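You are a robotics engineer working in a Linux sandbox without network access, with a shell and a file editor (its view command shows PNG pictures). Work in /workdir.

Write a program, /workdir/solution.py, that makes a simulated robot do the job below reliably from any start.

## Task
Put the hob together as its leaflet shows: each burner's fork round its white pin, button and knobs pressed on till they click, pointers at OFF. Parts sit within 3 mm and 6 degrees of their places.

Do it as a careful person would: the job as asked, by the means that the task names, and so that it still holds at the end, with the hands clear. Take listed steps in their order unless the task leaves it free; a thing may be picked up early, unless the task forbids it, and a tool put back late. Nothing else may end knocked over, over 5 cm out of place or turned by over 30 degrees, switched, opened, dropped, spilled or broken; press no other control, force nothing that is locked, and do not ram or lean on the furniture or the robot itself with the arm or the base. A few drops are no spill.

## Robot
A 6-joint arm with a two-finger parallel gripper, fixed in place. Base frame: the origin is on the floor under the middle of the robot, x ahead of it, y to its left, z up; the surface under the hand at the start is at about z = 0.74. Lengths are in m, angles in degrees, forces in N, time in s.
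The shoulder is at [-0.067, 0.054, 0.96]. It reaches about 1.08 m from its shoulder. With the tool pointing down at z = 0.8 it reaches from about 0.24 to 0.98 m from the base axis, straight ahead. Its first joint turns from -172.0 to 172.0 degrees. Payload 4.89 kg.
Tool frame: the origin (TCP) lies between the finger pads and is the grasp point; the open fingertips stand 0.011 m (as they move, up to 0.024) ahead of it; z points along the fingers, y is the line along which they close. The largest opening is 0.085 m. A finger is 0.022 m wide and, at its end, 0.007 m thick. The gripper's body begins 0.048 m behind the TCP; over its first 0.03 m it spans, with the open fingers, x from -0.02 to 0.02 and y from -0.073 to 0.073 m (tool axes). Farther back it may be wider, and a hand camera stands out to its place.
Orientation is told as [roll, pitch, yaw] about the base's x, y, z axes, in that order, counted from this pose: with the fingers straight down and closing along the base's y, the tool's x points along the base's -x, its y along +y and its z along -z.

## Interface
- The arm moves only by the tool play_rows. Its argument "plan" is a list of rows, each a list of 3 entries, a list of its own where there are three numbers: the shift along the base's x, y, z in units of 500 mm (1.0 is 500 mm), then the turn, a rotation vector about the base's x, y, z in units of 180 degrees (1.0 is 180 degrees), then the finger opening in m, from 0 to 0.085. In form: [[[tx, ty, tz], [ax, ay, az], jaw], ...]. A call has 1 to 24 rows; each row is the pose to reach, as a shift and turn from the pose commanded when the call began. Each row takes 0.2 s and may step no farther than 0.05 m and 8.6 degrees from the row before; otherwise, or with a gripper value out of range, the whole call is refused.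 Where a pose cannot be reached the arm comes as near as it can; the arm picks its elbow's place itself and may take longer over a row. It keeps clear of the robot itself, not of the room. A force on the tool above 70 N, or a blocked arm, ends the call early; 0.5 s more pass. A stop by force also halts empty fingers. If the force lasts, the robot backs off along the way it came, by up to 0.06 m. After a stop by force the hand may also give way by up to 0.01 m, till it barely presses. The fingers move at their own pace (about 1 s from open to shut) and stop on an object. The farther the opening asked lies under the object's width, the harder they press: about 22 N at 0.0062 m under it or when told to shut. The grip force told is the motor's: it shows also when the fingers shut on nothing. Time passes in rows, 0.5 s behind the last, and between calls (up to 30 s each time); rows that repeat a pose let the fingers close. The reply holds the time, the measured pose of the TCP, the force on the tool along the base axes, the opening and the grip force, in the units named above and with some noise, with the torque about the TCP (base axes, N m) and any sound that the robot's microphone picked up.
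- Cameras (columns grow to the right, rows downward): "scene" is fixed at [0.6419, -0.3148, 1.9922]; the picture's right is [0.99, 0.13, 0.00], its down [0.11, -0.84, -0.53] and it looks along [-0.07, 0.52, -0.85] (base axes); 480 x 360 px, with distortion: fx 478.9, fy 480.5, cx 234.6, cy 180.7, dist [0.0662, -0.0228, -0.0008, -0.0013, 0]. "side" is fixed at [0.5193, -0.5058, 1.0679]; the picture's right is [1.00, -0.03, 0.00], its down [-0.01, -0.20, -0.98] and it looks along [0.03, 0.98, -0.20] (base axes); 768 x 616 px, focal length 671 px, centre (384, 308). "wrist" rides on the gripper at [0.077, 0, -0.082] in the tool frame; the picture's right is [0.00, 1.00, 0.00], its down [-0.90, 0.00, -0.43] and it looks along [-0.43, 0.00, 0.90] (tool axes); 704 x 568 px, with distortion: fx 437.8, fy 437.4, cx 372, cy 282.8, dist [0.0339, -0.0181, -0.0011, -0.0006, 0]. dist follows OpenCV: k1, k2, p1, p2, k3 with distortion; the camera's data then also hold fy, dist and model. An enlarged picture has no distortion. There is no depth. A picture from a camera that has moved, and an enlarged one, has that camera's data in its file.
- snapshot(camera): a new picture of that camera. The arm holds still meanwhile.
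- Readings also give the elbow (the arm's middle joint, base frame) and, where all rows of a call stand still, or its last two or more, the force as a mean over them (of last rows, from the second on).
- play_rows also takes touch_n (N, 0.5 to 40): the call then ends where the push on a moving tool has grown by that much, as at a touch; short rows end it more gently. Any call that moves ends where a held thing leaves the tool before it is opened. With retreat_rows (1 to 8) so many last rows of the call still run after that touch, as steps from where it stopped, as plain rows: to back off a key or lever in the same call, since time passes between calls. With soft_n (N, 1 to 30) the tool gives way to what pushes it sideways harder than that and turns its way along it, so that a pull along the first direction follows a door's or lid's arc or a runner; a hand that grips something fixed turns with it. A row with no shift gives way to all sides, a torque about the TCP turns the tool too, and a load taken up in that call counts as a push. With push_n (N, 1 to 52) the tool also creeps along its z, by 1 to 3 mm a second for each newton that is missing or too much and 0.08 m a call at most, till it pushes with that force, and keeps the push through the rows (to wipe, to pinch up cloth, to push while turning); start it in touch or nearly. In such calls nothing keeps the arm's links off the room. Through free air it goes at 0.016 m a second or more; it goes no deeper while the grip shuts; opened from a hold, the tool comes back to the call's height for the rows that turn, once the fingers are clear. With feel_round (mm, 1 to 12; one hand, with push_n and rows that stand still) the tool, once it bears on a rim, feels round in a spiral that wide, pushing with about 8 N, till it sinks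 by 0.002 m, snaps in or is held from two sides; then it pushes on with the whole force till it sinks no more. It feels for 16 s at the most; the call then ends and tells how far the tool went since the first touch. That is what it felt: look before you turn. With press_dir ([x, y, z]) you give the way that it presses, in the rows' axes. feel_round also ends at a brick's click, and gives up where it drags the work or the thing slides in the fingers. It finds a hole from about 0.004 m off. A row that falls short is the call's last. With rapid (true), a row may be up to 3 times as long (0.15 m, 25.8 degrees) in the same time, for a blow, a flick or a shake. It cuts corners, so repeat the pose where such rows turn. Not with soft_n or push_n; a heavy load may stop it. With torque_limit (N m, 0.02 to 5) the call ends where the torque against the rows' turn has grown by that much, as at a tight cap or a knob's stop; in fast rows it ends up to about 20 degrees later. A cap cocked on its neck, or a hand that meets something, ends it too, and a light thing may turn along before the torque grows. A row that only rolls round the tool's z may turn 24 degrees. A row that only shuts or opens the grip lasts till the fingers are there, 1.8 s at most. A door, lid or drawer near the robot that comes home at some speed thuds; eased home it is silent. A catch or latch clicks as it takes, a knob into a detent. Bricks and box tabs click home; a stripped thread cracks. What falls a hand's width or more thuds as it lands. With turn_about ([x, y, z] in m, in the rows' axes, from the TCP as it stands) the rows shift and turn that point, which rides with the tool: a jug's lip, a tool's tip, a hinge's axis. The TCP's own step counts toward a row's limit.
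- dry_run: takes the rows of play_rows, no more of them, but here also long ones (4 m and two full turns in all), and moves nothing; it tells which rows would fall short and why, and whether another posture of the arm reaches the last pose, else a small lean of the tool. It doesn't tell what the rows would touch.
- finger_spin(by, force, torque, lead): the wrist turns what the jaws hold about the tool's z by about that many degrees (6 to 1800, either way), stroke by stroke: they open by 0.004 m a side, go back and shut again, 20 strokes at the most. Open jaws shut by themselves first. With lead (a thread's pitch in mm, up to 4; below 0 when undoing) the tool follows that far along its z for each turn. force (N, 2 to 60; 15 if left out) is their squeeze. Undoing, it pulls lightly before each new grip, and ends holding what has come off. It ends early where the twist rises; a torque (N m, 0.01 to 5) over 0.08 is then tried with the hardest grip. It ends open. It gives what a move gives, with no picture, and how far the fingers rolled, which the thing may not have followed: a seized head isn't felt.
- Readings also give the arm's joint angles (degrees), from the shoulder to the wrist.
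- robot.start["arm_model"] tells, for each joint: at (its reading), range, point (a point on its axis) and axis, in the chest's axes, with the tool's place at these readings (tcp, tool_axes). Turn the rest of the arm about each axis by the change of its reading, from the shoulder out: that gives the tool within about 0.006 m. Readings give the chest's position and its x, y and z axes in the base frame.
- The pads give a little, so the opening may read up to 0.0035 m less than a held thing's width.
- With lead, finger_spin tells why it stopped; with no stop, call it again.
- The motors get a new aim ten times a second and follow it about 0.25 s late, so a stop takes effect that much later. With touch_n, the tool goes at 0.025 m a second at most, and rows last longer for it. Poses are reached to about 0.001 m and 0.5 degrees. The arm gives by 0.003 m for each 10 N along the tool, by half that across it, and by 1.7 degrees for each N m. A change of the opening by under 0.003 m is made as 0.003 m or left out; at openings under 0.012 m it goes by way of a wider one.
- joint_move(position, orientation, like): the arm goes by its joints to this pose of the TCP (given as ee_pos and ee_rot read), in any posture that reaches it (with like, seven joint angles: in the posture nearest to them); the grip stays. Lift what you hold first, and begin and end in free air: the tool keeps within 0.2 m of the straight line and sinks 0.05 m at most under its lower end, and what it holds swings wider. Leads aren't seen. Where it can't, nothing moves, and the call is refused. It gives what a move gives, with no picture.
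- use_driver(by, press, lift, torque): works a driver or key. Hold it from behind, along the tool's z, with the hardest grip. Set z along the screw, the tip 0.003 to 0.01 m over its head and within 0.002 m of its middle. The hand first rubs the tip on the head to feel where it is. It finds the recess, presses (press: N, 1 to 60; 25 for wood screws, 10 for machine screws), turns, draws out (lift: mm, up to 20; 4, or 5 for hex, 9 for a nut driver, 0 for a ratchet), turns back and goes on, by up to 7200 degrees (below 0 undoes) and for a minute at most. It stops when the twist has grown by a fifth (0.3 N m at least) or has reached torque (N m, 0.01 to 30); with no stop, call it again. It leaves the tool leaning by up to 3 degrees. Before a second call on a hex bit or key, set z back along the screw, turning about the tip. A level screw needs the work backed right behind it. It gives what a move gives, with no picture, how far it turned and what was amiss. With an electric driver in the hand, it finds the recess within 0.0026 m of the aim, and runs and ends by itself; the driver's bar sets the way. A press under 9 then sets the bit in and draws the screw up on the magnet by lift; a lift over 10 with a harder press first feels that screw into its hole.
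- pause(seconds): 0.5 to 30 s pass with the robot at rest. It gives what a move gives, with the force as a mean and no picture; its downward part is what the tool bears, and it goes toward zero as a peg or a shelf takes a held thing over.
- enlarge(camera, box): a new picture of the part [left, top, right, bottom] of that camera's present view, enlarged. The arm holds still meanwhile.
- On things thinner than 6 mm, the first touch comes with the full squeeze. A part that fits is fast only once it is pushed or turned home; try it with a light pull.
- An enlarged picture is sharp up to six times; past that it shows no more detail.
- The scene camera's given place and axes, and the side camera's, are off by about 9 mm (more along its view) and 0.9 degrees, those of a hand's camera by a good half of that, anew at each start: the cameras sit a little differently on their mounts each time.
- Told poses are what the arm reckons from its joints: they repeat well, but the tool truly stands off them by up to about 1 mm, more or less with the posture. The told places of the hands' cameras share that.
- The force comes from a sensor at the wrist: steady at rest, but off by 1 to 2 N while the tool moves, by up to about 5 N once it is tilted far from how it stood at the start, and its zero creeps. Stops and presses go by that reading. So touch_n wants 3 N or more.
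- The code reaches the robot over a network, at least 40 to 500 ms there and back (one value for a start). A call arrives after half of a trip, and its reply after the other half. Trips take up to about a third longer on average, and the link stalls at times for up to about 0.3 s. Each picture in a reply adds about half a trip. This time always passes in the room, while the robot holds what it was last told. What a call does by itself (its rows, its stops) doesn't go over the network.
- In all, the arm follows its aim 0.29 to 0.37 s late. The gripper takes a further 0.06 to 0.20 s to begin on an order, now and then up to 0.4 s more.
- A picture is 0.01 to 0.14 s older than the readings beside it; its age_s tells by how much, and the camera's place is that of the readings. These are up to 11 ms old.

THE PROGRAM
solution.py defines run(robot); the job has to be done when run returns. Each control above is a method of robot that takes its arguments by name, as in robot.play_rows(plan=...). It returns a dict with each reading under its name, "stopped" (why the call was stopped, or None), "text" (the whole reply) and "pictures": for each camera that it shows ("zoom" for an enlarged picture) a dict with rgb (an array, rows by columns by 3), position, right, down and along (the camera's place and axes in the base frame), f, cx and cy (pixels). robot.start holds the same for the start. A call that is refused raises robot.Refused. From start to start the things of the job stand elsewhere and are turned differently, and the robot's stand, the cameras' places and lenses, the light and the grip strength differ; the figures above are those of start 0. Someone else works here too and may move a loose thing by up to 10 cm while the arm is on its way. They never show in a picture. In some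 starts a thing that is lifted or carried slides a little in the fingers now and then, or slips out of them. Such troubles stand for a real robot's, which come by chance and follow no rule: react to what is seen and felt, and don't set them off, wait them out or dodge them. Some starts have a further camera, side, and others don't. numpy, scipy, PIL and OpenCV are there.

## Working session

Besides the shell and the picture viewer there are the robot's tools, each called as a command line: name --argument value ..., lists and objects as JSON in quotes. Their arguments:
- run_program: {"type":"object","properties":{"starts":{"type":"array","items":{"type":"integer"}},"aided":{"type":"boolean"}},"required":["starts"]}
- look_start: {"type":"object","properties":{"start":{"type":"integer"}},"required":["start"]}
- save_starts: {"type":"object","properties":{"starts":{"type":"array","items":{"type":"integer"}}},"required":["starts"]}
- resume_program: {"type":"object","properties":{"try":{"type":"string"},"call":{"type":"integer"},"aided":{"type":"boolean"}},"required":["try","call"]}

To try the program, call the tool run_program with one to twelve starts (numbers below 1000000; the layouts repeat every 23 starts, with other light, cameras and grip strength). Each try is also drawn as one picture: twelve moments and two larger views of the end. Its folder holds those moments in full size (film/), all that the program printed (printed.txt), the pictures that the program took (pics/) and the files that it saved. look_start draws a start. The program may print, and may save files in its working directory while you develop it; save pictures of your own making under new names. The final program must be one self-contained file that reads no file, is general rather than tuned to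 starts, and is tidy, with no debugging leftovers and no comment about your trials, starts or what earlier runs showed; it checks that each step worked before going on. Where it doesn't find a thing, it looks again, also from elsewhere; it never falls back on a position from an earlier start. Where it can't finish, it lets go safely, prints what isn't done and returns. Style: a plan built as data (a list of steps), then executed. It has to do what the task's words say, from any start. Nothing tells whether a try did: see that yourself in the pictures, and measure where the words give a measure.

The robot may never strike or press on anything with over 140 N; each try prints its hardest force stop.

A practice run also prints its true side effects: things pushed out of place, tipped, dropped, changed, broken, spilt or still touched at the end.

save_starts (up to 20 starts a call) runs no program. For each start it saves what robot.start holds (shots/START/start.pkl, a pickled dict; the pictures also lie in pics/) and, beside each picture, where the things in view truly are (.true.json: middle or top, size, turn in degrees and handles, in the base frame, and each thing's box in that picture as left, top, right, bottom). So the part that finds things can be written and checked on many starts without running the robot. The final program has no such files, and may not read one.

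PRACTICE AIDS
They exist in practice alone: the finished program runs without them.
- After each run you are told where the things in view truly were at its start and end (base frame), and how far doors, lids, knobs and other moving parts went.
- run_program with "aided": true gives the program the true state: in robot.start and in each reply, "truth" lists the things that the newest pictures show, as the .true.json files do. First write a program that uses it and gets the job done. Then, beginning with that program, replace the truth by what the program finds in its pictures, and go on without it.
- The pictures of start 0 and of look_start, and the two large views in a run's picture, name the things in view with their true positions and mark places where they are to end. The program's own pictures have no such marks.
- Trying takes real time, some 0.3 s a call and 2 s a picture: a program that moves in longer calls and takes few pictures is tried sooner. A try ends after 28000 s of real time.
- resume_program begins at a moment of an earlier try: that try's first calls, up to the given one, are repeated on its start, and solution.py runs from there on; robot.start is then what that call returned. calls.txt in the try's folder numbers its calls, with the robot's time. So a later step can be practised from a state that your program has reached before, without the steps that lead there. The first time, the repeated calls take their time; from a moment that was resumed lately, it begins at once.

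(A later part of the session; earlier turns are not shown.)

```bash
cd /workdir; cat dev/p7_job.py
```

```text
# ------------------------------------------------------------------ grasps

CARRY_ROOM = 0.02
BLOCKED = 30.0      # the cost from which on a pose is not used


@dataclass
class Grasp:
    part: Part
    cost: float = np.inf
    grip: Grip = None
    opening: float = 0.0        # of the fingers, while they come and go
    hold: np.ndarray = None     # the tool's pose in the part's frame
    spin: float = 0.0           # the part's turn on its seat, among the equally good ones


def hold_on(grip, yaw, tilt):
    """The tool's pose in the part's frame."""
    sine, cosine = np.sin(np.radians(abs(tilt))), np.cos(np.radians(tilt))
    depth = min(0.008, (grip.bearing - grip.lowest - 0.009 * sine) / cosine)
    return tool_pose((grip.radius, 0, grip.bearing), yaw, tilt) @ frame((0, 0, depth - fingertip(grip.width)))


class Planner:
    """Rates tool poses by the nearness of other things and by the strain on the arm."""

    def __init__(self, scene, chain, part=None):
        self.scene, self.chain = scene, chain
        self.pillars, self.top = scene.pillars(part), scene.ceiling() + CARRY_ROOM

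    def cost(self, place, hold, opening, on_seat=False):
        pose, pillars = place @ hold, self.pillars
        if on_seat:
            pillars = pillars[np.linalg.norm(pillars[:, :2] - place[:2, 3], axis=1) > 0.005]
        cloud = apply(pose, gripper_points(opening))
        room = self.scene.clearance(cloud, pillars)
        cost = 4 * max(0.0, 1 - room / 0.012) ** 2 + BLOCKED * (room < 0.001)
        cost += 5 * np.clip(1 - self.scene.leaflet_clearance(cloud) / 0.025, 0, 3) + self.chain.strain(pose)
        return cost if np.isinf(cost) else cost + 0.3 * self.chain.strain(raised(pose, self.top - place[2, 3]))

    def grasp(self, part, seat=None):
        """The cheapest way to hold a part where it lies, and on its seat if one is given."""
        same = np.arange(0, 360, part.kind.period or 15)
        choices = [(grip.drawback + tight + abs(tilt) / 14 + abs(wrap(yaw, 180)) / 120, grip, spare, yaw, tilt)
                   for grip in part.kind.grips for spare, tight in ((0.012, 0.0), (0.005, 3.0))
                   for yaw in grip.yaws for tilt in range(-grip.most_tilt, grip.most_tilt + 1, 7)]
        best = Grasp(part)
        for cost, grip, spare, yaw, tilt in sorted(choices, key=lambda choice: choice[0]):
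            if cost >= best.cost:
                break
            hold, opening = hold_on(grip, yaw, tilt), grip.width + spare
            fetch, first = min((self.cost(part.pose @ spun(a), hold, opening), a) for a in same)
            if cost + fetch >= best.cost:
                continue
            put, second = (0, 0) if seat is None else min((self.cost(seat @ spun(a), hold, opening, True), a) for a in same)
            if cost + fetch + put < best.cost:
                best = Grasp(part, cost + fetch + put, grip, opening, spun(first) @ hold, second - first)
        return best


# --------------------------------------------------------------------- job

SETBACKS = 8        # allowed for any one step
NUDGES = [(0, 0), (0, 0), (1.3, 0), (-1.3, 0), (0, 1.3), (0, -1.3)]     # mm, for one try at a seat after another


class Job:
    def __init__(self, robot):
        self.robot = robot
        self.arm = Arm(robot)
        self.foot = self.arm.chain.foot
        self.scene = None
        self.grasp = None       # by which a part is held
        self.in_hand = None     # the held part's pose in the tool frame
        self.lost = []          # kinds of part to look for, each with the place where it last was
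        self.disturbed = False  # whether something may have fallen on the fitted parts

    # ---- getting about

    def held(self, hand):
        return Part(self.grasp.part.kind, hand @ self.in_hand)

    def lifted(self, pose):
        """The pose raised, if need be, until hand and load are above everything."""
        points = apply(pose, gripper_points(round(self.arm.opening, 3)))
        if self.grasp:
            points = np.vstack([points, apply(pose @ self.in_hand, self.grasp.part.kind.points)])
        ceiling = self.scene.ceiling() if self.scene else TABLE_Z + 0.15
        return raised(pose, max(0.0, ceiling + CARRY_ROOM - points[:, 2].min()))

    def rise(self):
        here = self.arm.pose
        above = self.lifted(here)
        if above[2, 3] > here[2, 3] + 0.004:
            self.arm.move(above, 0.018)

    def travel(self, target, opening=FULLY_OPEN):
        """Go to the target, or to above it if it lies low, by a way that leads over everything."""
        self.rise()
        if not self.grasp:
            self.arm.jaw = opening
        self.arm.move(self.lifted(target), 0.03 if self.grasp else 0.045)

    def bearing(self, point):
        return heading(point - self.foot)

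    def look_at(self, point, yaw, distance, tilt=0.0):
        """A picture of a point, or None; the hand stays nearer to the robot if it has to."""
        inward = direction(self.bearing(point) + 180)
        camera = tool_pose((0, 0, 0), yaw, tilt) @ self.arm.camera
        for back in np.arange(0, 0.8 * distance, 0.025):
            pose = self.lifted(tool_pose(point + back * inward - distance * camera[:3, 2] - camera[:3, 3], yaw, tilt))
            clear = not self.scene or self.scene.leaflet_clearance(apply(pose, gripper_points(FULLY_OPEN))) > 0.01
            if clear and self.arm.chain.strain(pose) < 1.6:
                self.travel(pose)
                return self.arm.look()
        return None

    def look_round(self, point, distance):
        """Pictures of a point from one side after another."""
        for swing, tilt in ((0, 12), (75, 0), (-75, 0), (30, 25), (-30, 25)):
            view = self.look_at(point, self.bearing(point) + swing, distance, tilt)
            if view:
                yield view

    # ---- the hob

    def hob_guesses(self):
        """Places to look for the hob: where the fixed camera sees it, then all round the robot."""
        pose, _ = spot_hob(View(self.robot.snapshot(camera="scene")["pictures"]["scene"]), self.foot, 1.1, 0.007)
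        if pose is not None:
            yield pose[:3, 3]
        first = self.bearing(self.arm.pose[:3, 3])
        for swing in (0, 30, -30, 60, -60, 90, -90):
            yield self.foot + 0.75 * direction(first + swing) + UP * (TABLE_Z + HOB_HEIGHT)

    def sight_hob(self, guesses):
        """Look at one place after another until a picture shows the hob; returns its fit."""
        for guess in guesses:
            view = self.look_at(guess, self.bearing(guess), 0.40)
            pose, match = spot_hob(view, guess, 0.3, 0.004) if view else (None, 0.0)
            if match > 0.3:
                fit = fit_shape([view], HOB, pose, (8, 8, 8, 1, 1, 2), (9, 6, 3, 1.5, 1))
                dev('sight', round(match, 2), round(fit.score, 2), round(fit.seen, 2))  # DEV
                if fit.score > 0.5 and fit.seen > 0.45:
                    return fit
        raise Trouble("the hob was not found")

    def find_hob(self):
        """Find the hob, and calibrate the wrist camera on it from all sides."""
        self.scene = None
        fit = self.sight_hob(self.hob_guesses())
        hob, matches = upright(fit.pose[:3, 3], heading(fit.pose[:3, 0])), fit.matches
        self.scene = Scene(self.foot, hob)
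        for swing, tilt in ((0, 25), (-75, 15), (-90, -12), (-30, -15), (75, 15), (90, -12), (140, 0), (20, 0)):
            view = self.look_at(hob[:3, 3], self.bearing(hob[:3, 3]) + swing, 0.33, tilt)
            fit = view and fit_shape([view], HOB, hob, (6, 6, 6, 1, 1, 1), (14, 9, 5, 2.5, 1.2, 0.8))
            dev('calib', swing, tilt, fit and (round(fit.score, 2), round(fit.seen, 2)))  # DEV
            if fit and fit.score > 0.6 and fit.seen > 0.4:
                matches += fit.matches
                hob = self.arm.calibrate(matches, hob)
        dev('mount', self.arm.mount[:3] / MM, np.degrees(self.arm.mount[3:]), 'offsets', np.degrees(self.arm.offsets), 'hob', hob[:3, 3] / MM, heading(hob[:3, 0]), 'res', np.array([np.median(np.abs(m.misses(hob))) for m in matches]))  # DEV
        self.scene = Scene(self.foot, hob) if len(matches) > 4 else None
        if not self.scene:
            raise Trouble("the hob could not be seen from enough sides")

    def track_hob(self, view):
        """The hob's pose as this picture shows it, which is the best to aim by from here; None if it has moved."""
        view = copy.copy(view)
        for part in self.scene.parts() + ([self.held(view.hand)] if self.grasp else []):
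            part.hide(view)
        fit = fit_shape([view], HOB, self.scene.hob, (0.6, 0.6, 0.4, 0.08, 0.08, 0.1), (2, 1, 0.7))
        dev('  hob', round(fit.score, 2), round(fit.seen, 2), delta(self.scene.hob, fit.pose))  # DEV
        if fit.seen < 0.05:
            return self.scene.hob
        return fit.pose if fit.score > 0.5 else None

    def find_hob_again(self):
        old = self.scene.hob
        fit = self.sight_hob([old[:3, 3] + 0.08 * direction(a) * (a > 0) for a in (0, 120, 240, 360)])
        level = upright(np.r_[fit.pose[:2, 3], old[2, 3]], heading(fit.pose[:3, 0]))
        views = list(islice(self.look_round(level[:3, 3], 0.3), 3))
        self.scene.hob = fit_shape(views, HOB, level, (4, 4, 0.01, 0.001, 0.001, 2), (5, 2.5, 1.2, 0.8)).pose
        dev('hob again', delta(old, self.scene.hob))  # DEV

    # ---- finding the parts

    def survey(self, wanted):
        """Look over the table until all parts of the wanted kinds are known."""
        bench = self.scene.bench
        for depth, side, swing in ((-0.03, -0.35, 0), (-0.13, 0, 0), (-0.03, 0.35, 0),
                                   (-0.12, 0.22, 35), (0.12, 0.4, -20), (-0.1, 0.55, 0),
                                   (-0.12, -0.22, -35), (0.12, -0.4, 20), (-0.1, -0.55, 0),
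                                   (-0.2, 0, 70), (0.05, -0.25, 60), (0.05, 0.25, -60)):
            if not set(wanted) & set(self.scene.missing()):
                return
            view = self.look_at(apply(bench, (depth, side, 0)), heading(bench[:3, 0]) + swing, 0.42, -8)
            if view:
                self.scene.update(view)
                dev('survey', depth, side, 'missing', [k.name for k in self.scene.missing()])  # DEV

    def search_round(self, kind, point):
        """Look for a part round a point: flat on the table first, then lying anyhow. True if it is found."""
        scene = self.scene
        by_hob = scene.on_hob(point, 0.05)
        middle = np.r_[point[:2], scene.table + (0.06 if by_hob else 0.03)]
        views = []
        for view in islice(self.look_round(middle, 0.3), 3):
            views.append(view)
            scene.update(view)
            if kind not in scene.missing():
                return True
        if len(views) < 2:
            return False
        fits = [fit_part(views, kind, guess, FREE) for guess in search(views, kind, middle, 0.1, 0.055, 60 if kind is SUPPORT else 180)]
        fits = [fit for fit in fits if fit.score > 0.45 and fit.seen > 0.5 and all(
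            np.linalg.norm(apply(fit.pose, kind.centre) - other.centre) > 0.006 for other in scene.parts())]
        dev('  search', kind.name, [(round(f.score, 2), round(lean(f.pose)), (apply(f.pose, kind.centre) / MM).round()) for f in sorted(fits, key=lambda f: -f.score)[:4]])  # DEV
        if fits:
            scene.loose.append(Part(kind, best_fit(fits).pose))
        return bool(fits)

    def find(self, kind, point=None):
        """Find a part that is missing: where it last was, on the table, on the hob, round the hob."""
        if point is not None and self.search_round(kind, point):
            return
        self.survey([kind])
        for x, y in ((SMALL, -35), (LARGE, -35)):
            if kind not in self.scene.missing() or self.search_round(kind, apply(self.scene.hob, (x * MM, y * MM, 0))):
                return
        raise Trouble(f"the {kind.name} was not found")

    def lose(self, part):
        """Note that a part is no longer where it was known to be."""
        self.scene.loose = [other for other in self.scene.loose if other is not part]
        self.lost.append((part.kind, part.centre))
        self.disturbed |= self.scene.on_hob(part.centre, part.kind.radius)

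    # ---- picking up and putting down

    def pick(self, grasp):
        """Pick up a part, looking at it twice on the way."""
        arm, scene, part, kind = self.arm, self.scene, grasp.part, grasp.part.kind
        dev(' pick', kind.name, part.pose[:3, 3] / MM, 'lean', round(lean(part.pose)), 'yaw', round(tool_yaw(part.pose @ grasp.hold)), 'tilt', round(180 - lean(grasp.hold)), 'open', grasp.opening, 'cost', round(grasp.cost, 2))  # DEV
        planned, flat = part.pose, scene.lies_flat(part)
        self.travel(planned @ grasp.hold, grasp.opening)
        scene.update(arm.look())
        if part not in scene.loose:
            self.lose(part)
            raise Trouble("the part is no longer where it was")
        dev('  seen', delta(planned, part.pose))  # DEV
        if Planner(scene, arm.chain, part).cost(part.pose, grasp.hold, grasp.opening) >= BLOCKED:
            raise Trouble("the fingers have no room")
        arm.move(part.pose @ frame(UP * (kind.height - grasp.grip.lowest + 0.012)) @ grasp.hold, 0.025)
        slack = (1.5, 1.5, 0.5, 0.3, 0.3, 2) if flat else (1.5, 1.5, 1, 1.5, 1.5, 2)
        fit = fit_shape([arm.look()], kind.shape if flat else kind.near, part.pose, slack, (2, 1, 0.6))
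        dev('  close', round(fit.score, 2), round(fit.seen, 2), delta(part.pose, fit.pose))  # DEV
        self.lose(part)
        if fit.score < (0.55 if flat else 0.35):
            raise Trouble("the part is no longer as it was")
        target = fit.pose @ grasp.hold
        if arm.probe(target, 6) and np.linalg.norm(arm.pose[:3, 3] - target[:3, 3]) > 0.002:
            raise Trouble("the fingers met something on the way down")
        arm.set_jaw(0.0)
        dev('  width', round(arm.opening / MM, 1))  # DEV
        if abs(arm.opening - grasp.grip.width) > 0.003:
            arm.set_jaw(grasp.opening)
            raise Trouble("the fingers missed the part")
        self.lost.pop()
        if flat:
            scene.spots.append(Part(kind, fit.pose))
        self.grasp, self.in_hand = grasp, inverse(arm.pose) @ fit.pose
        arm.least_opening = grasp.grip.width - 0.004
        self.rise()
        self.check_grip(arm.look())

    def check_grip(self, view):
        """Measure how the part sits in the fingers; it may have slid along the pads."""
        shape, guess = self.grasp.part.kind.near, view.hand @ self.in_hand
        pads = view.hand @ frame((0, 0, fingertip(self.grasp.grip.width) - 0.005))
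        fit = fit_shape([view], shape, guess, (0.7, 0.7, 0.4, 0.6, 0.6, 1.2), (1.2, 0.7, 0.5), pads)
        dev('  grip', round(fit.score, 2), round(fit.seen, 2), delta(guess, fit.pose))  # DEV
        for wanted, shifts, drops, swings in ((0.75, (-3, 0, 3), (0, 3), (-7, 0, 7)),
                                              (0.5, (-9, -4, 0, 4, 9), (-3, 2, 7), (-22, -11, 0, 11, 22))):
            if fit.score < wanted:
                slid = [pads @ frame((x * MM, 0, z * MM), turn("y", a)) for x in shifts for z in drops for a in swings]
                best = best_fit(fit_shape([view], shape, s @ inverse(pads) @ guess, (4, 0.7, 4, 1, 6, 4), (3, 1.5, 0.8, 0.5), s)
                                for s in slid)
                if best.score > fit.score + 0.12:
                    dev('  SLID', round(best.score, 2), round(best.seen, 2), 'tool', delta(self.in_hand, inverse(view.hand) @ best.pose))  # DEV
                    fit = best
        if fit.score < 0.35:
            raise Trouble("the part has shifted in the fingers")
        self.in_hand = inverse(view.hand) @ fit.pose

    def let_go(self):
        """Open the fingers and lift them clear."""
        opening, self.grasp = self.grasp.opening, None
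        self.arm.least_opening = -1.0
        self.arm.set_jaw(opening)
        self.rise()

    def put_aside(self):
        """Set the held part down on the table, turned much as it is to be on the hob."""
        arm, scene, kind = self.arm, self.scene, self.grasp.part.kind
        planner, spot = Planner(scene, arm.chain), scene.free_spot(kind)
        spot = spot @ spun(heading(scene.hob[:3, 1]))
        _, spin = min((planner.cost(spot @ spun(a), inverse(self.in_hand), self.grasp.opening) + abs(a) / 180, a)
                      for a in range(-180, 180, 15))
        target = spot @ spun(spin) @ inverse(self.in_hand)
        dev(' aside', kind.name, spot[:3, 3] / MM, spin)  # DEV
        self.travel(target)
        arm.move(raised(target, 0.03), 0.015)
        arm.probe(raised(target, -0.008), 5)
        self.lost.append((kind, self.held(arm.pose).centre))
        self.let_go()

    # ---- fitting

    def bring(self, step):
        """Carry the held part to just above its seat; returns the seat's pose."""
        arm, scene, spin = self.arm, self.scene, spun(self.grasp.spin)
        for _ in range(3):
            self.travel(step.place(scene.hob) @ spin @ inverse(self.in_hand))
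            view = arm.look()
            self.check_grip(view)
            hob = self.track_hob(view)
            if hob is not None:
                break
            self.find_hob_again()
        else:
            raise Trouble("the hob could not be made out")
        seat = step.place(hob) @ spin
        hover = raised(seat, (step.lead_in + 8) * MM)
        for _ in range(3):
            hold = inverse(self.in_hand)
            if Planner(scene, arm.chain).cost(seat, hold, self.grasp.opening, True) >= BLOCKED:
                raise Trouble("the part is held awkwardly")
            arm.move(hover @ hold, 0.015)
            self.check_grip(arm.look())
            offset = inverse(hover) @ arm.pose @ self.in_hand
            if np.hypot(*offset[:2, 3]) < 1.5 * MM and lean(offset) < 1.5:
                break
        return seat

    def push_home(self, step, seat):
        """Lower the held part and push it onto its seat; True if it gets there."""
        arm, hold = self.arm, inverse(self.in_hand)
        arm.move(raised(seat, (step.lead_in + 4) * MM) @ hold, 0.015)
        arm.clicked = False
        for force in step.pushes:
            arm.probe(raised(seat, -(3 + 0.45 * force) * MM) @ hold, force)
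            gap = self.held(arm.pose).pose[2, 3] - seat[2, 3]
            dev('  push', force, delta(seat, arm.pose @ self.in_hand), arm.force, arm.clicked)  # DEV
            if arm.clicked or gap < (-1.5 if step.clicks else 1.2) * MM:
                return True
            if force > 10 and gap > 4 * MM:
                return False
        return step.clicks and gap < 3 * MM

    def press_on(self, step):
        """Press a part that has not clicked with the shut fingers; True if it clicks or is home already."""
        arm, top = self.arm, raised(step.place(self.scene.hob), step.kind.height)
        planner = Planner(self.scene, arm.chain)
        holds = [tool_pose(UP * fingertip(0), yaw) for yaw in range(0, 360, 30)]
        pose = top @ min(holds, key=lambda hold: planner.cost(top, hold, 0.0, True))
        self.travel(pose, 0.0)
        arm.move(raised(pose, 0.012), 0.015)
        for force in (10, 20, 30):
            arm.probe(raised(pose, -(3 + 0.45 * force) * MM), force)
            gap = arm.pose[2, 3] - pose[2, 3]
            dev('  press', force, round(gap / MM, 1), arm.clicked)  # DEV
            if arm.clicked:
                break
        self.rise()
        return arm.clicked or abs(gap) < 0.9 * MM

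    def sits(self, step, views):
        """Whether the pictures show a step's part on its seat."""
        kind, seat = step.kind, step.place(self.scene.hob)
        views = [copy.copy(view) for view in views]
        for view in views:
            for other in self.scene.above(step):
                self.scene.seated(other).hide(view)
        fit = fit_shape(views, kind.near, seat, (2, 2, 2, 3, 3, 3), (2, 1.2, 0.7))
        offset = inverse(seat) @ fit.pose
        dev('  sits', step.label, len(views), round(fit.score, 2), round(fit.seen, 2), delta(np.eye(4), offset))  # DEV
        return (fit.score > 0.45 and np.hypot(*offset[:2, 3]) < 2.2 * MM and abs(offset[2, 3]) < 1.7 * MM
                and lean(offset) < (1.2 if kind is SUPPORT else 3.5) and (not kind.period or abs(heading(offset[:, 0])) < 4))

    def verify(self, step, views=()):
        """Look at a step's part from several sides; if it is not on its seat, the step is undone."""
        scene, views = self.scene, list(views)
        part = scene.seated(step)
        for swing in (75, -75, 0, 40, -40):
            yaw = self.bearing(part.centre) + swing
            if all(abs(wrap(tool_yaw(view.hand) - yaw)) > 35 for view in views):
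                view = self.look_at(part.centre, yaw, 0.11 + 2 * step.kind.radius)
                views += [view] if view else []
                if view and len(views) > 1 and self.sits(step, views):
                    return
        scene.loose += [scene.seated(other) for other in scene.above(step)]
        scene.fitted = [other for other in scene.fitted if other is not step and other not in scene.above(step)]
        self.lose(part)
        raise Trouble(f"the {step.label} is not on its seat")

    def fit_on(self, step):
        """Bring the held part to its seat, push it home, let go and check it."""
        for x, y in NUDGES:
            if self.push_home(step, frame((x * MM, y * MM, 0)) @ self.bring(step)):
                break
        else:
            raise Trouble("the part does not go home")
        part = self.held(self.arm.pose)
        self.scene.fitted.append(step)
        self.let_go()
        self.verify(step, [self.arm.look()])
        if step.clicks and not self.arm.clicked and not self.press_on(step):
            self.scene.fitted.remove(step)
            self.lose(part)
            raise Trouble("the part does not click")

    def inspect(self):
        """Check all fitted parts that can be seen."""
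        views = list(islice(self.look_round(self.scene.bench[:3, 3] + UP * HOB_HEIGHT, 0.3), 3))
        if any(self.track_hob(view) is None for view in views):
            self.find_hob_again()
        for step in self.scene.fitted:
            if all(other.kind is SUPPORT for other in self.scene.above(step)) and not self.sits(step, views):
                self.verify(step)
        self.disturbed = False

    # ---- carrying out the plan

    def fetch(self, step):
        """Pick up a part for a step. False if it had to be set down again, to be held in another way."""
        scene, seat = self.scene, step.place(self.scene.hob)
        if not any(part.kind is step.kind for part in scene.loose):
            self.find(step.kind)
            return False
        parts = sorted((part for part in scene.loose if part.kind is step.kind), key=lambda p: flat_distance(p.pose, seat))
        for part in parts:
            grasp = Planner(scene, self.arm.chain, part).grasp(part, seat)
            if grasp.cost < BLOCKED:
                self.pick(grasp)
                return True
        self.move_aside(parts[0])
        return False

    def move_aside(self, part):
        grasp = Planner(self.scene, self.arm.chain, part).grasp(part)
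        if grasp.cost >= BLOCKED:
            self.lose(part)
            raise Trouble(f"the {part.kind.name} cannot be got at")
        self.pick(grasp)
        self.put_aside()

    def advance(self, step):
        """Do the next thing that is needed; `step` is the first one that is not done, or None."""
        scene = self.scene
        strays = [part for part in scene.loose if not scene.lies_flat(part)] if scene else []
        if not scene:
            self.find_hob()
            self.survey(KINDS)
        elif self.grasp:
            self.put_aside()
        elif self.lost:
            kind, point = self.lost.pop()
            if kind in scene.missing():
                self.find(kind, point)
        elif strays:
            self.move_aside(max(strays, key=lambda part: part.centre[2]))
        elif self.disturbed or not step:
            self.inspect()
            return not step
        elif self.fetch(step):
            self.fit_on(step)
        return False

    def to_do(self):
        return [step for step in PLAN if not self.scene or step not in self.scene.fitted]

    def carry_out(self):
        """Work through the plan. True if all of it is done and has been checked."""
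        rounds = dict.fromkeys(PLAN + [None], 0)
        while True:
            step = next(iter(self.to_do()), None)
            rounds[step] += 1
            if rounds[step] > 4 * SETBACKS:
                return False
            try:
                dev(step.label if step else 'end')  # DEV
                if self.advance(step):
                    return True
            except (Trouble, self.robot.Refused) as trouble:
                print(f"{step.label if step else 'last check'}: {trouble}")
                dev('TROUBLE', trouble)  # DEV
                if self.grasp and self.arm.opening < self.arm.least_opening or isinstance(trouble, Dropped) and self.grasp:
                    self.lose(self.held(self.arm.pose))
                    self.grasp, self.arm.least_opening = None, -1.0


def run(robot):
    job = Job(robot)
    _REC['job'] = job  # DEV
    done = job.carry_out()
    print("The hob is assembled." if done else "Not done: " + ", ".join(step.label for step in job.to_do()))
```

```bash
cd /workdir; cat dev/dev_tail.py dev/rp.py; cat runs/011_start9/log.txt; ls runs/011_start9
```

```text
import pickle as _pickle, time as _time
np.set_printoptions(precision=2, suppress=True, linewidth=220)
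_REC = {'n': 0, 'log': []}


def dev(*a):
    print(f"[{_REC['n']}]", *a, file=_REC.get('file'), flush=True)


def delta(a, b):
    d = b[:3, 3] - a[:3, 3]
    w = np.degrees(rotation_vector(b[:3, :3] @ a[:3, :3].T))
    return 'd(%.1f %.1f %.1f | %.1f %.1f %.1f)' % (*(d / MM), *w)


class _Rec:
    def __init__(s, r):
        s.r = r; s.start = r.start; s.Refused = r.Refused

    def __getattr__(s, name):
        def call(**kw):
            _REC['n'] += 1
            rep = getattr(s.r, name)(**kw)
            light = dict(rep); light['pictures'] = {c: {k: v for k, v in p.items() if k != 'rgb'} for c, p in rep.get('pictures', {}).items()}
            _REC['log'].append((name, kw, light))
            if rep.get('heard') or (rep.get('stopped') and 'touch_n' not in kw):
                dev('    !', rep.get('clock'), rep.get('heard'), str(rep.get('stopped'))[:50], rep.get('ee_pos'), rep.get('gripper_width'))
            return rep
        return call


_run = run


def run(robot):
    t = _time.time()
    _REC['file'] = open('log.txt', 'w')
    try:
        _run(_Rec(robot))
    finally:
        _pickle.dump((robot.start, _REC['log'], (_REC['job'].arm.mount, _REC['job'].arm.offsets, _REC['job'].scene and _REC['job'].scene.hob)), open('rec.pkl', 'wb'))
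        print('real', round(_time.time() - t), 'cpu', round(_time.process_time()))
import sys,pickle,glob,json,re,os; sys.path.insert(0,'/workdir/dev')
from sol import *
from PIL import Image
class Run:
    def __init__(s,n,start='*'):
        s.dir=glob.glob(f'/workdir/runs/{n:03d}_start{start}')[0]
        r=pickle.load(open(s.dir+'/rec.pkl','rb')); s.start,s.log=r[:2]
        class R: start=s.start
        s.arm=Arm(R)
        s.txt=txt=open(s.dir+('/log.txt' if os.path.exists(s.dir+'/log.txt') else '/printed.txt')).read()
        if len(r)>2: s.arm.mount,s.arm.offsets,s.hob=r[2]
        else:
            m=re.search(r'mount \[(.*?)\] \[(.*?)\] offsets \[(.*?)\] hob \[(.*?)\] (\S+)',txt)
            a=[np.array(g.split(),float) for g in m.groups()]
            s.arm.mount=np.r_[a[0]*MM,np.radians(a[1])]; s.arm.offsets=np.radians(a[2]); s.hob=upright(a[3]*MM,a[4][0])
        files=sorted(glob.glob(s.dir+'/pics/*_wrist.png'))[1:]
        calls=[i+1 for i,(n,k,rep) in enumerate(s.log) if n=='snapshot' and k['camera']=='wrist']
        s.files=dict(zip(calls,files))
    def view(s,c):
        for n,k,rep in s.log[:c][::-1]:
            if 'ee_pos' in rep: s.arm.read(rep); break
        pic=dict(s.log[c-1][2]['pictures']['wrist']); pic['rgb']=np.array(Image.open(s.files[c]).convert('RGB'))
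        class R:
            @staticmethod
            def snapshot(camera): return {'pictures':{'wrist':pic}}
        s.arm.robot=R
        return s.arm.look()
def draw(view,items,centre=None,half=130,zoom=3):
    img=view.rgb.astype(np.uint8)
    c=view.project(centre if centre is not None else items[0][1][:3,3]); x0,y0=int(c[0])-half,int(c[1])-half
    M=np.array([[zoom,0,-x0*zoom+(zoom-1)/2],[0,zoom,-y0*zoom+(zoom-1)/2]],float)
    out=cv2.warpAffine(img,M,(2*half*zoom,2*half*zoom),flags=cv2.INTER_CUBIC)
    for (shape,pose),col in zip(items,[(255,0,0),(0,255,255),(255,0,255),(255,255,0)]):
        p=model_edges(view,shape,pose)[0]
        for q in view.project(apply(pose,p)):
            cv2.circle(out,tuple(np.rint(M@np.r_[q,1]).astype(int).tolist()),1,col,-1)
    return out
def save(imgs,name,cols=3):
    h=max(i.shape[0] for i in imgs); w=max(i.shape[1] for i in imgs)
    out=np.zeros((h*((len(imgs)+cols-1)//cols),w*cols,3),np.uint8)
    for k,i in enumerate(imgs): out[k//cols*h:k//cols*h+i.shape[0],k%cols*w:k%cols*w+i.shape[1]]=i
    Image.fromarray(out).save(name)
def raw(n,st,calls,name='/tmp/a.png',cols=3,scale=0.6):
    r=Run(n,st); ims=[]
    for c in calls:
        i=cv2.resize(np.array(Image.open(r.files[c]).convert('RGB')),None,fx=scale,fy=scale,interpolation=cv2.INTER_AREA)
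        cv2.putText(i,str(c),(5,18),0,.6,(255,255,0),2); ims.append(i)
    save(ims,name,cols)
if __name__=='__main__':
    raw(int(sys.argv[1]),sys.argv[2],[int(a) for a in sys.argv[3:]])
[0] small burner base
[3] sight 0.75 0.99 1.0
[5] calib 0 25 (1.0, 1.0)
[7] calib -75 15 (0.98, 1.0)
[9] calib -90 -12 (1.0, 0.98)
[11] calib -30 -15 (1.0, 0.85)
[14] calib 75 15 (1.0, 1.0)
[16] calib 90 -12 (1.0, 0.98)
[18] calib 140 0 (1.0, 0.94)
[20] calib 20 0 (0.99, 0.96)
[20] mount [ -4.18   3.23 -10.85] [0.12 0.37 0.  ] offsets [-0.03  0.11 -0.01 -0.02 -0.11  0.  ] hob [432.15 715.06 794.8 ] -51.73475063384583 res [0.18 0.2  0.19 0.17 0.19 0.16 0.18 0.18 0.16]
[22] survey -0.03 -0.35 missing ['large burner base', 'small flame ring', 'small burner cap', 'igniter button', 'knob', 'pan support']
[24] survey -0.13 0 missing ['large burner base', 'pan support']
[26] survey -0.03 0.35 missing []
[26] small burner base
[26]  pick small burner base [431.05 379.27 739.75] lean 0 yaw -62 tilt 0 open 0.057999999999999996 cost 0.81
[28]   seen d(1.0 0.5 0.1 | -0.1 -0.0 0.3)
[30]   close 1.0 1.0 d(-0.2 -0.0 -0.1 | -0.0 0.0 -0.1)
[32]   width 45.9
[34]   grip 0.99 0.79 d(0.8 0.0 -0.0 | -0.1 0.1 0.2)
[37]   grip 0.94 0.79 d(-0.1 0.1 -0.1 | -0.1 0.2 0.5)
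[37]   hob 1.0 0.42 d(-0.5 -0.3 0.0 | -0.0 0.0 0.0)
[39]   grip 0.93 0.79 d(0.1 0.2 -0.1 | 0.2 -0.1 -0.2)
[41]   push 5 d(0.2 0.5 0.0 | -0.1 -0.1 -0.0) [-0.2 -0.1  0.2] False
[46]   sits small burner base 2 0.87 1.0 d(-0.2 -0.6 0.7 | -0.4 -0.0 0.2)
[46] large burner base
[46]  pick large burner base [ -3.81 927.9  739.77] lean 0 yaw -44 tilt 14 open 0.07 cost 2.3
[49]   seen d(-0.2 0.1 -0.1 | 0.0 0.0 -0.1)
[51]   close 0.92 1.0 d(-0.1 -0.2 -0.2 | -0.0 0.1 -0.0)
[53]   width 58.1
[55]   grip 0.9 0.87 d(0.9 0.8 -0.1 | 0.1 -0.1 -0.2)
[58]   grip 0.67 0.87 d(-0.5 -1.0 -0.4 | -0.3 0.2 0.7)
[58]   hob 1.0 0.41 d(0.2 0.3 0.2 | 0.0 0.0 0.0)
[60]   grip 0.71 0.86 d(0.3 -0.0 -0.3 | -0.1 -0.3 0.4)
[62]   push 5 d(0.5 0.7 11.6 | 0.4 0.0 -0.1) [-0.3 -0.3  0.9] False
[63]   push 12 d(-0.1 0.6 11.6 | 0.5 0.0 -0.1) [ 0.  -0.6  1.1] False
[66]   grip 0.38 0.86 d(-0.1 -0.0 0.1 | 0.2 -0.0 0.1)
[66]   SLID 0.73 0.87 tool d(-4.7 0.2 -0.1 | 0.0 -15.4 -1.4)
[66]   hob 1.0 0.41 d(-0.3 0.1 0.2 | 0.0 0.0 0.0)
[66] TROUBLE the part is held awkwardly
[66] large burner base
[66]  aside large burner base [ -4.12 927.83 739.8 ] -90
[73] large burner base
[76] large burner base
[76]  pick large burner base [ -4.34 927.09 739.66] lean 0 yaw -48 tilt 14 open 0.07 cost 2.0
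[79]   seen d(-0.0 0.3 -0.1 | 0.1 0.0 -0.7)
[81]   close 0.91 1.0 d(0.2 -0.0 -0.1 | -0.0 0.0 0.1)
[83]   width 58.1
[85]   grip 0.89 0.87 d(1.1 0.7 -0.2 | -0.0 -0.3 -0.1)
[88]   grip 0.15 0.85 d(-0.2 -0.6 0.1 | -0.2 -0.2 -0.9)
[88]   SLID 0.81 0.86 tool d(-0.6 0.5 5.1 | -1.2 -0.5 1.5)
[88]   hob 1.0 0.44 d(-0.1 0.2 0.1 | 0.0 0.0 0.1)
[90]   grip 0.87 0.86 d(0.1 0.2 -0.2 | 0.4 0.4 0.1)
[92]   push 5 d(-0.1 -0.2 0.2 | -0.2 -0.1 -0.1) [ 0.1 -0.2  0.7] False
[97]   sits large burner base 2 0.69 1.0 d(0.0 -0.3 0.4 | 0.1 -1.2 -0.2)
[97] small flame ring
[97]  pick small flame ring [199.72 632.   739.71] lean 0 yaw 61 tilt 0 open 0.055999999999999994 cost 0.0
[99]   seen d(0.1 0.1 0.1 | -0.0 -0.0 0.0)
[101]   close 0.96 1.0 d(0.0 -0.1 -0.0 | -0.0 0.0 0.0)
[103]   width 43.5
[105]   grip 0.89 0.69 d(-0.4 0.3 -0.2 | -0.1 0.1 0.2)
[107]   grip 0.86 0.69 d(-0.0 -0.0 0.0 | -0.0 0.1 0.1)
[107]   hob 1.0 0.53 d(-0.4 -0.0 0.1 | 0.0 -0.0 0.0)
[109]   grip 0.86 0.69 d(0.1 0.1 -0.1 | 0.0 -0.1 0.1)
[111]   push 5 d(-0.2 0.1 -0.3 | -0.0 0.2 0.0) [-0.4  0.4  0.8] False
[116]   sits small flame ring 2 0.65 1.0 d(-0.1 -0.2 0.2 | 2.0 1.0 -0.4)
[116] large flame ring
[116]  pick large flame ring [540.27 289.35 739.65] lean 0 yaw 14 tilt 0 open 0.068 cost 0.0
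[118]   seen d(-0.3 0.5 -0.1 | -0.1 -0.1 0.0)
[120]   close 0.97 1.0 d(-0.1 0.1 -0.0 | -0.1 0.1 -0.4)
[122]   width 55.9
[124]   grip 0.92 0.73 d(-0.1 1.0 0.2 | 0.2 -0.1 0.0)
[126]   grip 0.94 0.73 d(-0.0 -0.1 0.0 | -0.2 -0.0 -0.0)
[126]   hob 1.0 0.4 d(-0.0 0.2 0.1 | 0.0 0.0 0.0)
[128]   grip 0.83 0.73 d(-0.0 0.0 0.0 | 0.0 0.1 0.1)
[130]   push 5 d(0.2 -0.1 -0.4 | 0.1 -0.0 -0.1) [-0.1  0.4  0.6] False
[135]   sits large flame ring 2 0.6 1.0 d(0.1 0.1 0.1 | 0.9 0.9 -0.2)
[135] small burner cap
[135]  pick small burner cap [101.26 855.1  739.73] lean 0 yaw 60 tilt 0 open 0.057999999999999996 cost 0.02
[137]   seen d(-0.6 0.4 0.1 | -0.0 -0.0 -0.0)
[139]   close 0.96 1.0 d(-0.1 0.0 0.1 | 0.0 -0.0 -0.2)
[141]   width 45.6
[143]   grip 0.89 0.7 d(-0.5 0.1 -0.1 | -0.0 0.1 0.0)
[145]   grip 0.96 0.7 d(-0.1 -0.1 0.1 | -0.1 0.1 -0.1)
[145]   hob 1.0 0.53 d(-0.5 0.1 0.3 | 0.0 -0.0 0.0)
[147]   grip 0.95 0.7 d(-0.1 -0.1 0.1 | -0.1 0.1 -0.1)
[149]   push 5 d(-0.1 -0.0 -0.2 | 0.0 0.0 0.2) [-0.5  0.   0. ] False
[154]   sits small burner cap 2 0.68 1.0 d(-0.2 -0.3 0.2 | -0.3 0.2 -0.7)
[154] large burner cap
[154]  pick large burner cap [502.8  441.43 739.71] lean 0 yaw 33 tilt 0 open 0.07 cost 0.04
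[156]   seen d(-0.5 -0.7 -0.0 | 0.0 -0.0 -0.0)
[158]   close 0.93 1.0 d(0.3 0.1 0.5 | 0.0 -0.0 -0.2)
[160]   width 58.1
[162]   grip 0.99 0.74 d(-0.7 0.6 -0.3 | -0.2 0.2 -0.0)
[164]   grip 1.0 0.74 d(-0.0 -0.1 0.0 | -0.1 -0.0 0.0)
[164]   hob 1.0 0.42 d(-0.2 0.0 0.2 | 0.0 0.0 -0.0)
[166]   grip 0.94 0.73 d(-0.1 -0.1 0.1 | -0.0 0.1 0.0)
[168]   push 5 d(0.0 0.2 -0.0 | 0.0 0.0 -0.1) [0.1 0.1 0.3] False
[173]   sits large burner cap 2 0.63 1.0 d(-0.4 0.3 -0.3 | -0.0 0.1 -0.8)
[173] igniter button
[173]  pick igniter button [302.71 547.12 739.27] lean 0 yaw 60 tilt 0 open 0.032 cost 1.67
[175]   seen d(-0.3 0.3 0.2 | 0.0 0.0 0.0)
[177]   close 0.92 1.0 d(0.1 0.0 -0.3 | 0.0 -0.0 0.1)
[179]   width 20.0
[181]   grip 1.0 0.53 d(-0.3 0.5 -0.2 | 0.1 0.0 0.1)
[183]   grip 1.0 0.53 d(0.1 0.1 -0.1 | 0.0 0.0 0.0)
[183]   hob 1.0 0.33 d(0.0 -0.5 0.2 | -0.0 -0.0 -0.0)
[185]   grip 1.0 0.53 d(0.0 0.0 -0.1 | 0.0 0.0 0.1)
[187]   push 5 d(-0.3 -0.1 6.5 | -0.4 0.2 0.2) [-0.2  0.4  0.3] False
[188]     ! 290.7 snap stopped in row 5: the force on the tool changed by [0.3356, 0.6387, 0.824] 0.02
[188]   push 10 d(-0.2 0.7 -0.5 | -0.3 -0.1 0.2) [0.4 0.1 0.2] True
[193]   sits igniter button 2 0.8 1.0 d(0.1 0.0 0.7 | 2.3 0.7 0.6)
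[193] left knob
[193]  pick knob [108.04 699.45 739.72] lean 0 yaw -34 tilt 0 open 0.0247 cost 0.72
[196]   seen d(-0.0 0.4 -0.0 | 0.1 0.1 -0.7)
[198]   close 0.87 0.89 d(-0.2 0.3 0.1 | 0.1 0.1 0.2)
[200]   width 13.2
[202]   grip 0.96 0.6 d(0.5 0.6 0.1 | 0.2 0.4 0.3)
[204]   grip 0.91 0.57 d(0.0 -0.0 0.1 | 0.0 0.0 -0.0)
[204]   hob 1.0 0.19 d(-0.2 -0.3 0.1 | -0.0 -0.0 0.0)
[206]   grip 0.95 0.57 d(-0.0 0.0 -0.1 | -0.1 0.1 -0.0)
[208]   push 5 d(-0.5 -0.4 7.6 | -0.0 -0.1 0.2) [-1.2 -0.2  0.2] False
[209]   push 12 d(-0.4 -0.2 1.8 | -0.0 0.3 -0.2) [-0.8 -0.1  1.1] False
[210]     ! 324.9 snap stopped in row 5: the force on the tool changed by [0.2807, 0.7071, 0.8339] 0.0127
[210]   push 20 d(-0.9 -0.4 0.4 | -0.3 0.4 -0.1) [ 0.1 -2.6  1.1] True
[215]   sits left knob 2 0.81 1.0 d(-0.8 -0.4 0.0 | -0.0 0.2 0.0)
[215] right knob
[215]  pick knob [358.69 485.66 739.77] lean 0 yaw 26 tilt 0 open 0.047 cost 5.91
[217]   seen d(0.4 0.1 -0.0 | -0.0 -0.0 -0.6)
[219]   close 0.83 1.0 d(-0.1 -0.1 -0.3 | -0.1 0.1 0.2)
[221]   width 35.1
[223]   grip 0.78 0.78 d(-0.3 0.6 0.1 | -0.3 0.2 -0.3)
[226]   grip 0.92 0.79 d(0.3 -0.1 0.4 | 0.2 -0.4 0.2)
[226]   hob 1.0 0.28 d(0.4 -0.5 -0.0 | 0.0 0.0 0.0)
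[228]   grip 0.89 0.78 d(0.2 -0.0 0.2 | -0.0 -0.1 0.1)
[230]   push 5 d(0.4 -0.5 2.1 | -0.0 -0.1 0.0) [-0.2 -0.3  0.7] False
[231]   push 12 d(0.5 -0.3 2.0 | 0.1 -0.4 0.0) [ 0.  -0.5  1.1] False
[232]     ! 360.9 snap stopped in row 5: the force on the tool changed by [0.391, 0.5696, 0.8219] 0.0351
[232]   push 20 d(0.5 -0.5 0.7 | -0.1 -0.0 -0.1) [2.7 0.1 0.5] True
[237]   sits right knob 2 0.85 1.0 d(-0.2 -0.6 -0.5 | -0.6 -0.9 -0.3)
[237] pan support of the small burner
[237]  pick pan support [209.7  916.92 739.94] lean 0 yaw -223 tilt 7 open 0.0176 cost 1.06
[239]   seen d(-0.3 -0.0 -0.3 | -0.0 0.1 -0.1)
[241]   close 0.88 0.77 d(0.1 -0.5 0.2 | 0.1 0.0 -0.1)
[243]   width 5.7
[245]   grip 0.88 0.5 d(-1.0 -0.5 0.1 | -0.0 0.4 0.3)
[247]   grip 0.63 0.5 d(-0.2 -1.6 -0.8 | -1.2 0.1 -0.2)
[247]   hob 1.0 0.41 d(-0.6 -0.2 0.2 | 0.0 0.0 0.0)
[249]   grip 0.7 0.49 d(0.1 -0.3 -0.8 | -1.0 -0.1 -0.1)
[251]   push 5 d(0.1 1.3 0.3 | 0.8 -0.2 0.0) [-0.7 -0.1 -2.5] False
[256]   sits pan support of the small burner 2 0.8 0.91 d(-0.2 0.7 -0.3 | 0.1 0.0 0.1)
[256] pan support of the large burner
[256]  pick pan support [184.76 983.57 739.57] lean 0 yaw 47 tilt 21 open 0.0176 cost 1.81
[258] TROUBLE the part is no longer where it was
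[258] pan support of the large burner
[266]   search pan support []
[268] survey -0.03 -0.35 missing []
[268] pan support of the large burner
[268]  pick pan support [699.46 418.45 739.37] lean 0 yaw 27 tilt 0 open 0.0176 cost 0.07
[270]   seen d(-0.6 0.5 -0.2 | -0.1 0.0 -0.0)
[272]   close 0.88 0.73 d(0.1 -0.2 0.7 | 0.0 -0.0 0.0)
[274]   width 5.7
[276]   grip 0.93 0.59 d(-0.1 0.8 0.0 | 0.1 0.2 0.4)
[278]   grip 0.85 0.6 d(-0.1 0.0 -0.0 | -0.0 -0.2 -0.1)
[278]   hob 1.0 0.55 d(-0.4 0.1 -0.0 | 0.0 0.0 0.1)
[280]   grip 0.84 0.59 d(0.0 0.1 -0.0 | 0.1 -0.0 0.0)
[282]   push 5 d(0.0 0.7 -0.0 | -0.0 0.0 0.1) [-0.4 -0.3 -2.5] False
[287]   sits pan support of the large burner 2 0.7 0.88 d(-0.2 0.4 -0.1 | 0.1 0.2 0.2)
[287] end
[294]   hob 1.0 0.43 d(-0.1 -0.1 0.2 | 0.0 0.0 0.0)
[294]   hob 1.0 0.5 d(-0.1 -0.2 0.1 | 0.0 0.0 -0.0)
[294]   hob 1.0 0.51 d(-0.3 -0.0 0.0 | -0.0 -0.0 0.1)
[294]   sits small burner cap 3 0.83 0.81 d(0.1 -0.2 -0.1 | -0.6 -0.3 -0.3)
[294]   sits large burner cap 3 0.62 0.68 d(-0.0 -0.1 0.3 | -0.4 0.7 -0.0)
[294]   sits igniter button 3 0.9 1.0 d(-0.2 -0.0 0.2 | 1.1 0.9 0.1)
[294]   sits left knob 3 0.95 1.0 d(-0.2 -0.0 -0.2 | -0.3 -0.4 -0.5)
[294]   sits right knob 3 0.92 1.0 d(-0.4 -0.1 -0.4 | -0.3 0.4 -0.4)
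[294]   sits pan support of the small burner 3 0.79 0.9 d(0.1 0.8 -0.2 | 0.0 0.0 0.2)
[294]   sits pan support of the large burner 3 0.75 0.95 d(0.3 0.1 -0.2 | -0.1 0.0 0.2)
calls.txt
film
film.png
log.txt
pics
printed.txt
rec.pkl
solution.py
```

```bash
cd /workdir; python3 dev/rp.py 11 9 55 58 60 66 85 88; grep -E "sits|TROUBLE|SLID|grip 0\.[0-6]" runs/011_start13/log.txt
```

```text
[45]   sits small burner base 2 0.77 1.0 d(-0.6 0.0 0.3 | -0.4 -0.8 0.1)
[65]   sits large burner base 2 0.88 1.0 d(-0.7 -0.5 0.7 | -0.7 -0.1 0.1)
[84]   sits small flame ring 2 0.68 1.0 d(0.5 -1.1 0.8 | -0.6 -0.4 -0.6)
[104]   sits large flame ring 2 0.69 1.0 d(0.1 0.2 0.4 | 0.6 -0.2 1.7)
[123]   sits small burner cap 2 0.87 1.0 d(-0.3 -0.7 0.4 | -0.3 -0.6 0.1)
[143]   sits large burner cap 2 0.74 1.0 d(-0.0 -0.1 0.4 | -0.5 -0.2 0.5)
[162]   sits igniter button 2 0.87 1.0 d(-0.2 -0.2 0.9 | 0.8 0.7 -0.3)
[184]   sits left knob 2 0.88 1.0 d(-0.7 -0.0 0.4 | -0.4 0.6 0.0)
[194]   grip 0.47 0.63 d(-1.0 -1.0 -0.4 | -0.0 0.1 -0.1)
[194]   SLID 0.98 0.55 tool d(-0.2 -0.0 4.4 | 0.1 2.2 0.1)
[204]   sits right knob 2 0.9 1.0 d(-0.6 -0.1 0.5 | -0.4 0.5 0.4)
[223]   sits pan support of the small burner 2 0.79 0.96 d(-0.1 -0.1 0.2 | 0.0 0.0 0.1)
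[242]   sits pan support of the large burner 2 0.67 0.88 d(-0.2 -0.2 0.2 | -0.0 0.1 -0.1)
[249]   sits small burner cap 3 0.77 0.8 d(-0.1 -0.7 0.4 | -1.1 -0.7 -0.2)
[249]   sits large burner cap 3 0.67 0.66 d(-0.2 -0.5 0.2 | -0.6 0.0 -0.7)
[249]   sits igniter button 3 0.83 1.0 d(-0.1 -0.1 0.5 | 1.0 0.6 -0.3)
[249]   sits left knob 3 0.76 1.0 d(-0.2 -0.2 -0.1 | -0.6 -0.4 -0.7)
[249]   sits right knob 3 0.84 0.92 d(-0.1 -0.0 -0.2 | -0.1 -0.1 0.2)
[249]   sits pan support of the small burner 3 0.73 0.97 d(0.2 -0.2 0.1 | 0.0 -0.1 -0.0)
[249]   sits pan support of the large burner 3 0.72 0.96 d(-0.4 -0.3 0.0 | -0.0 0.1 -0.2)
```

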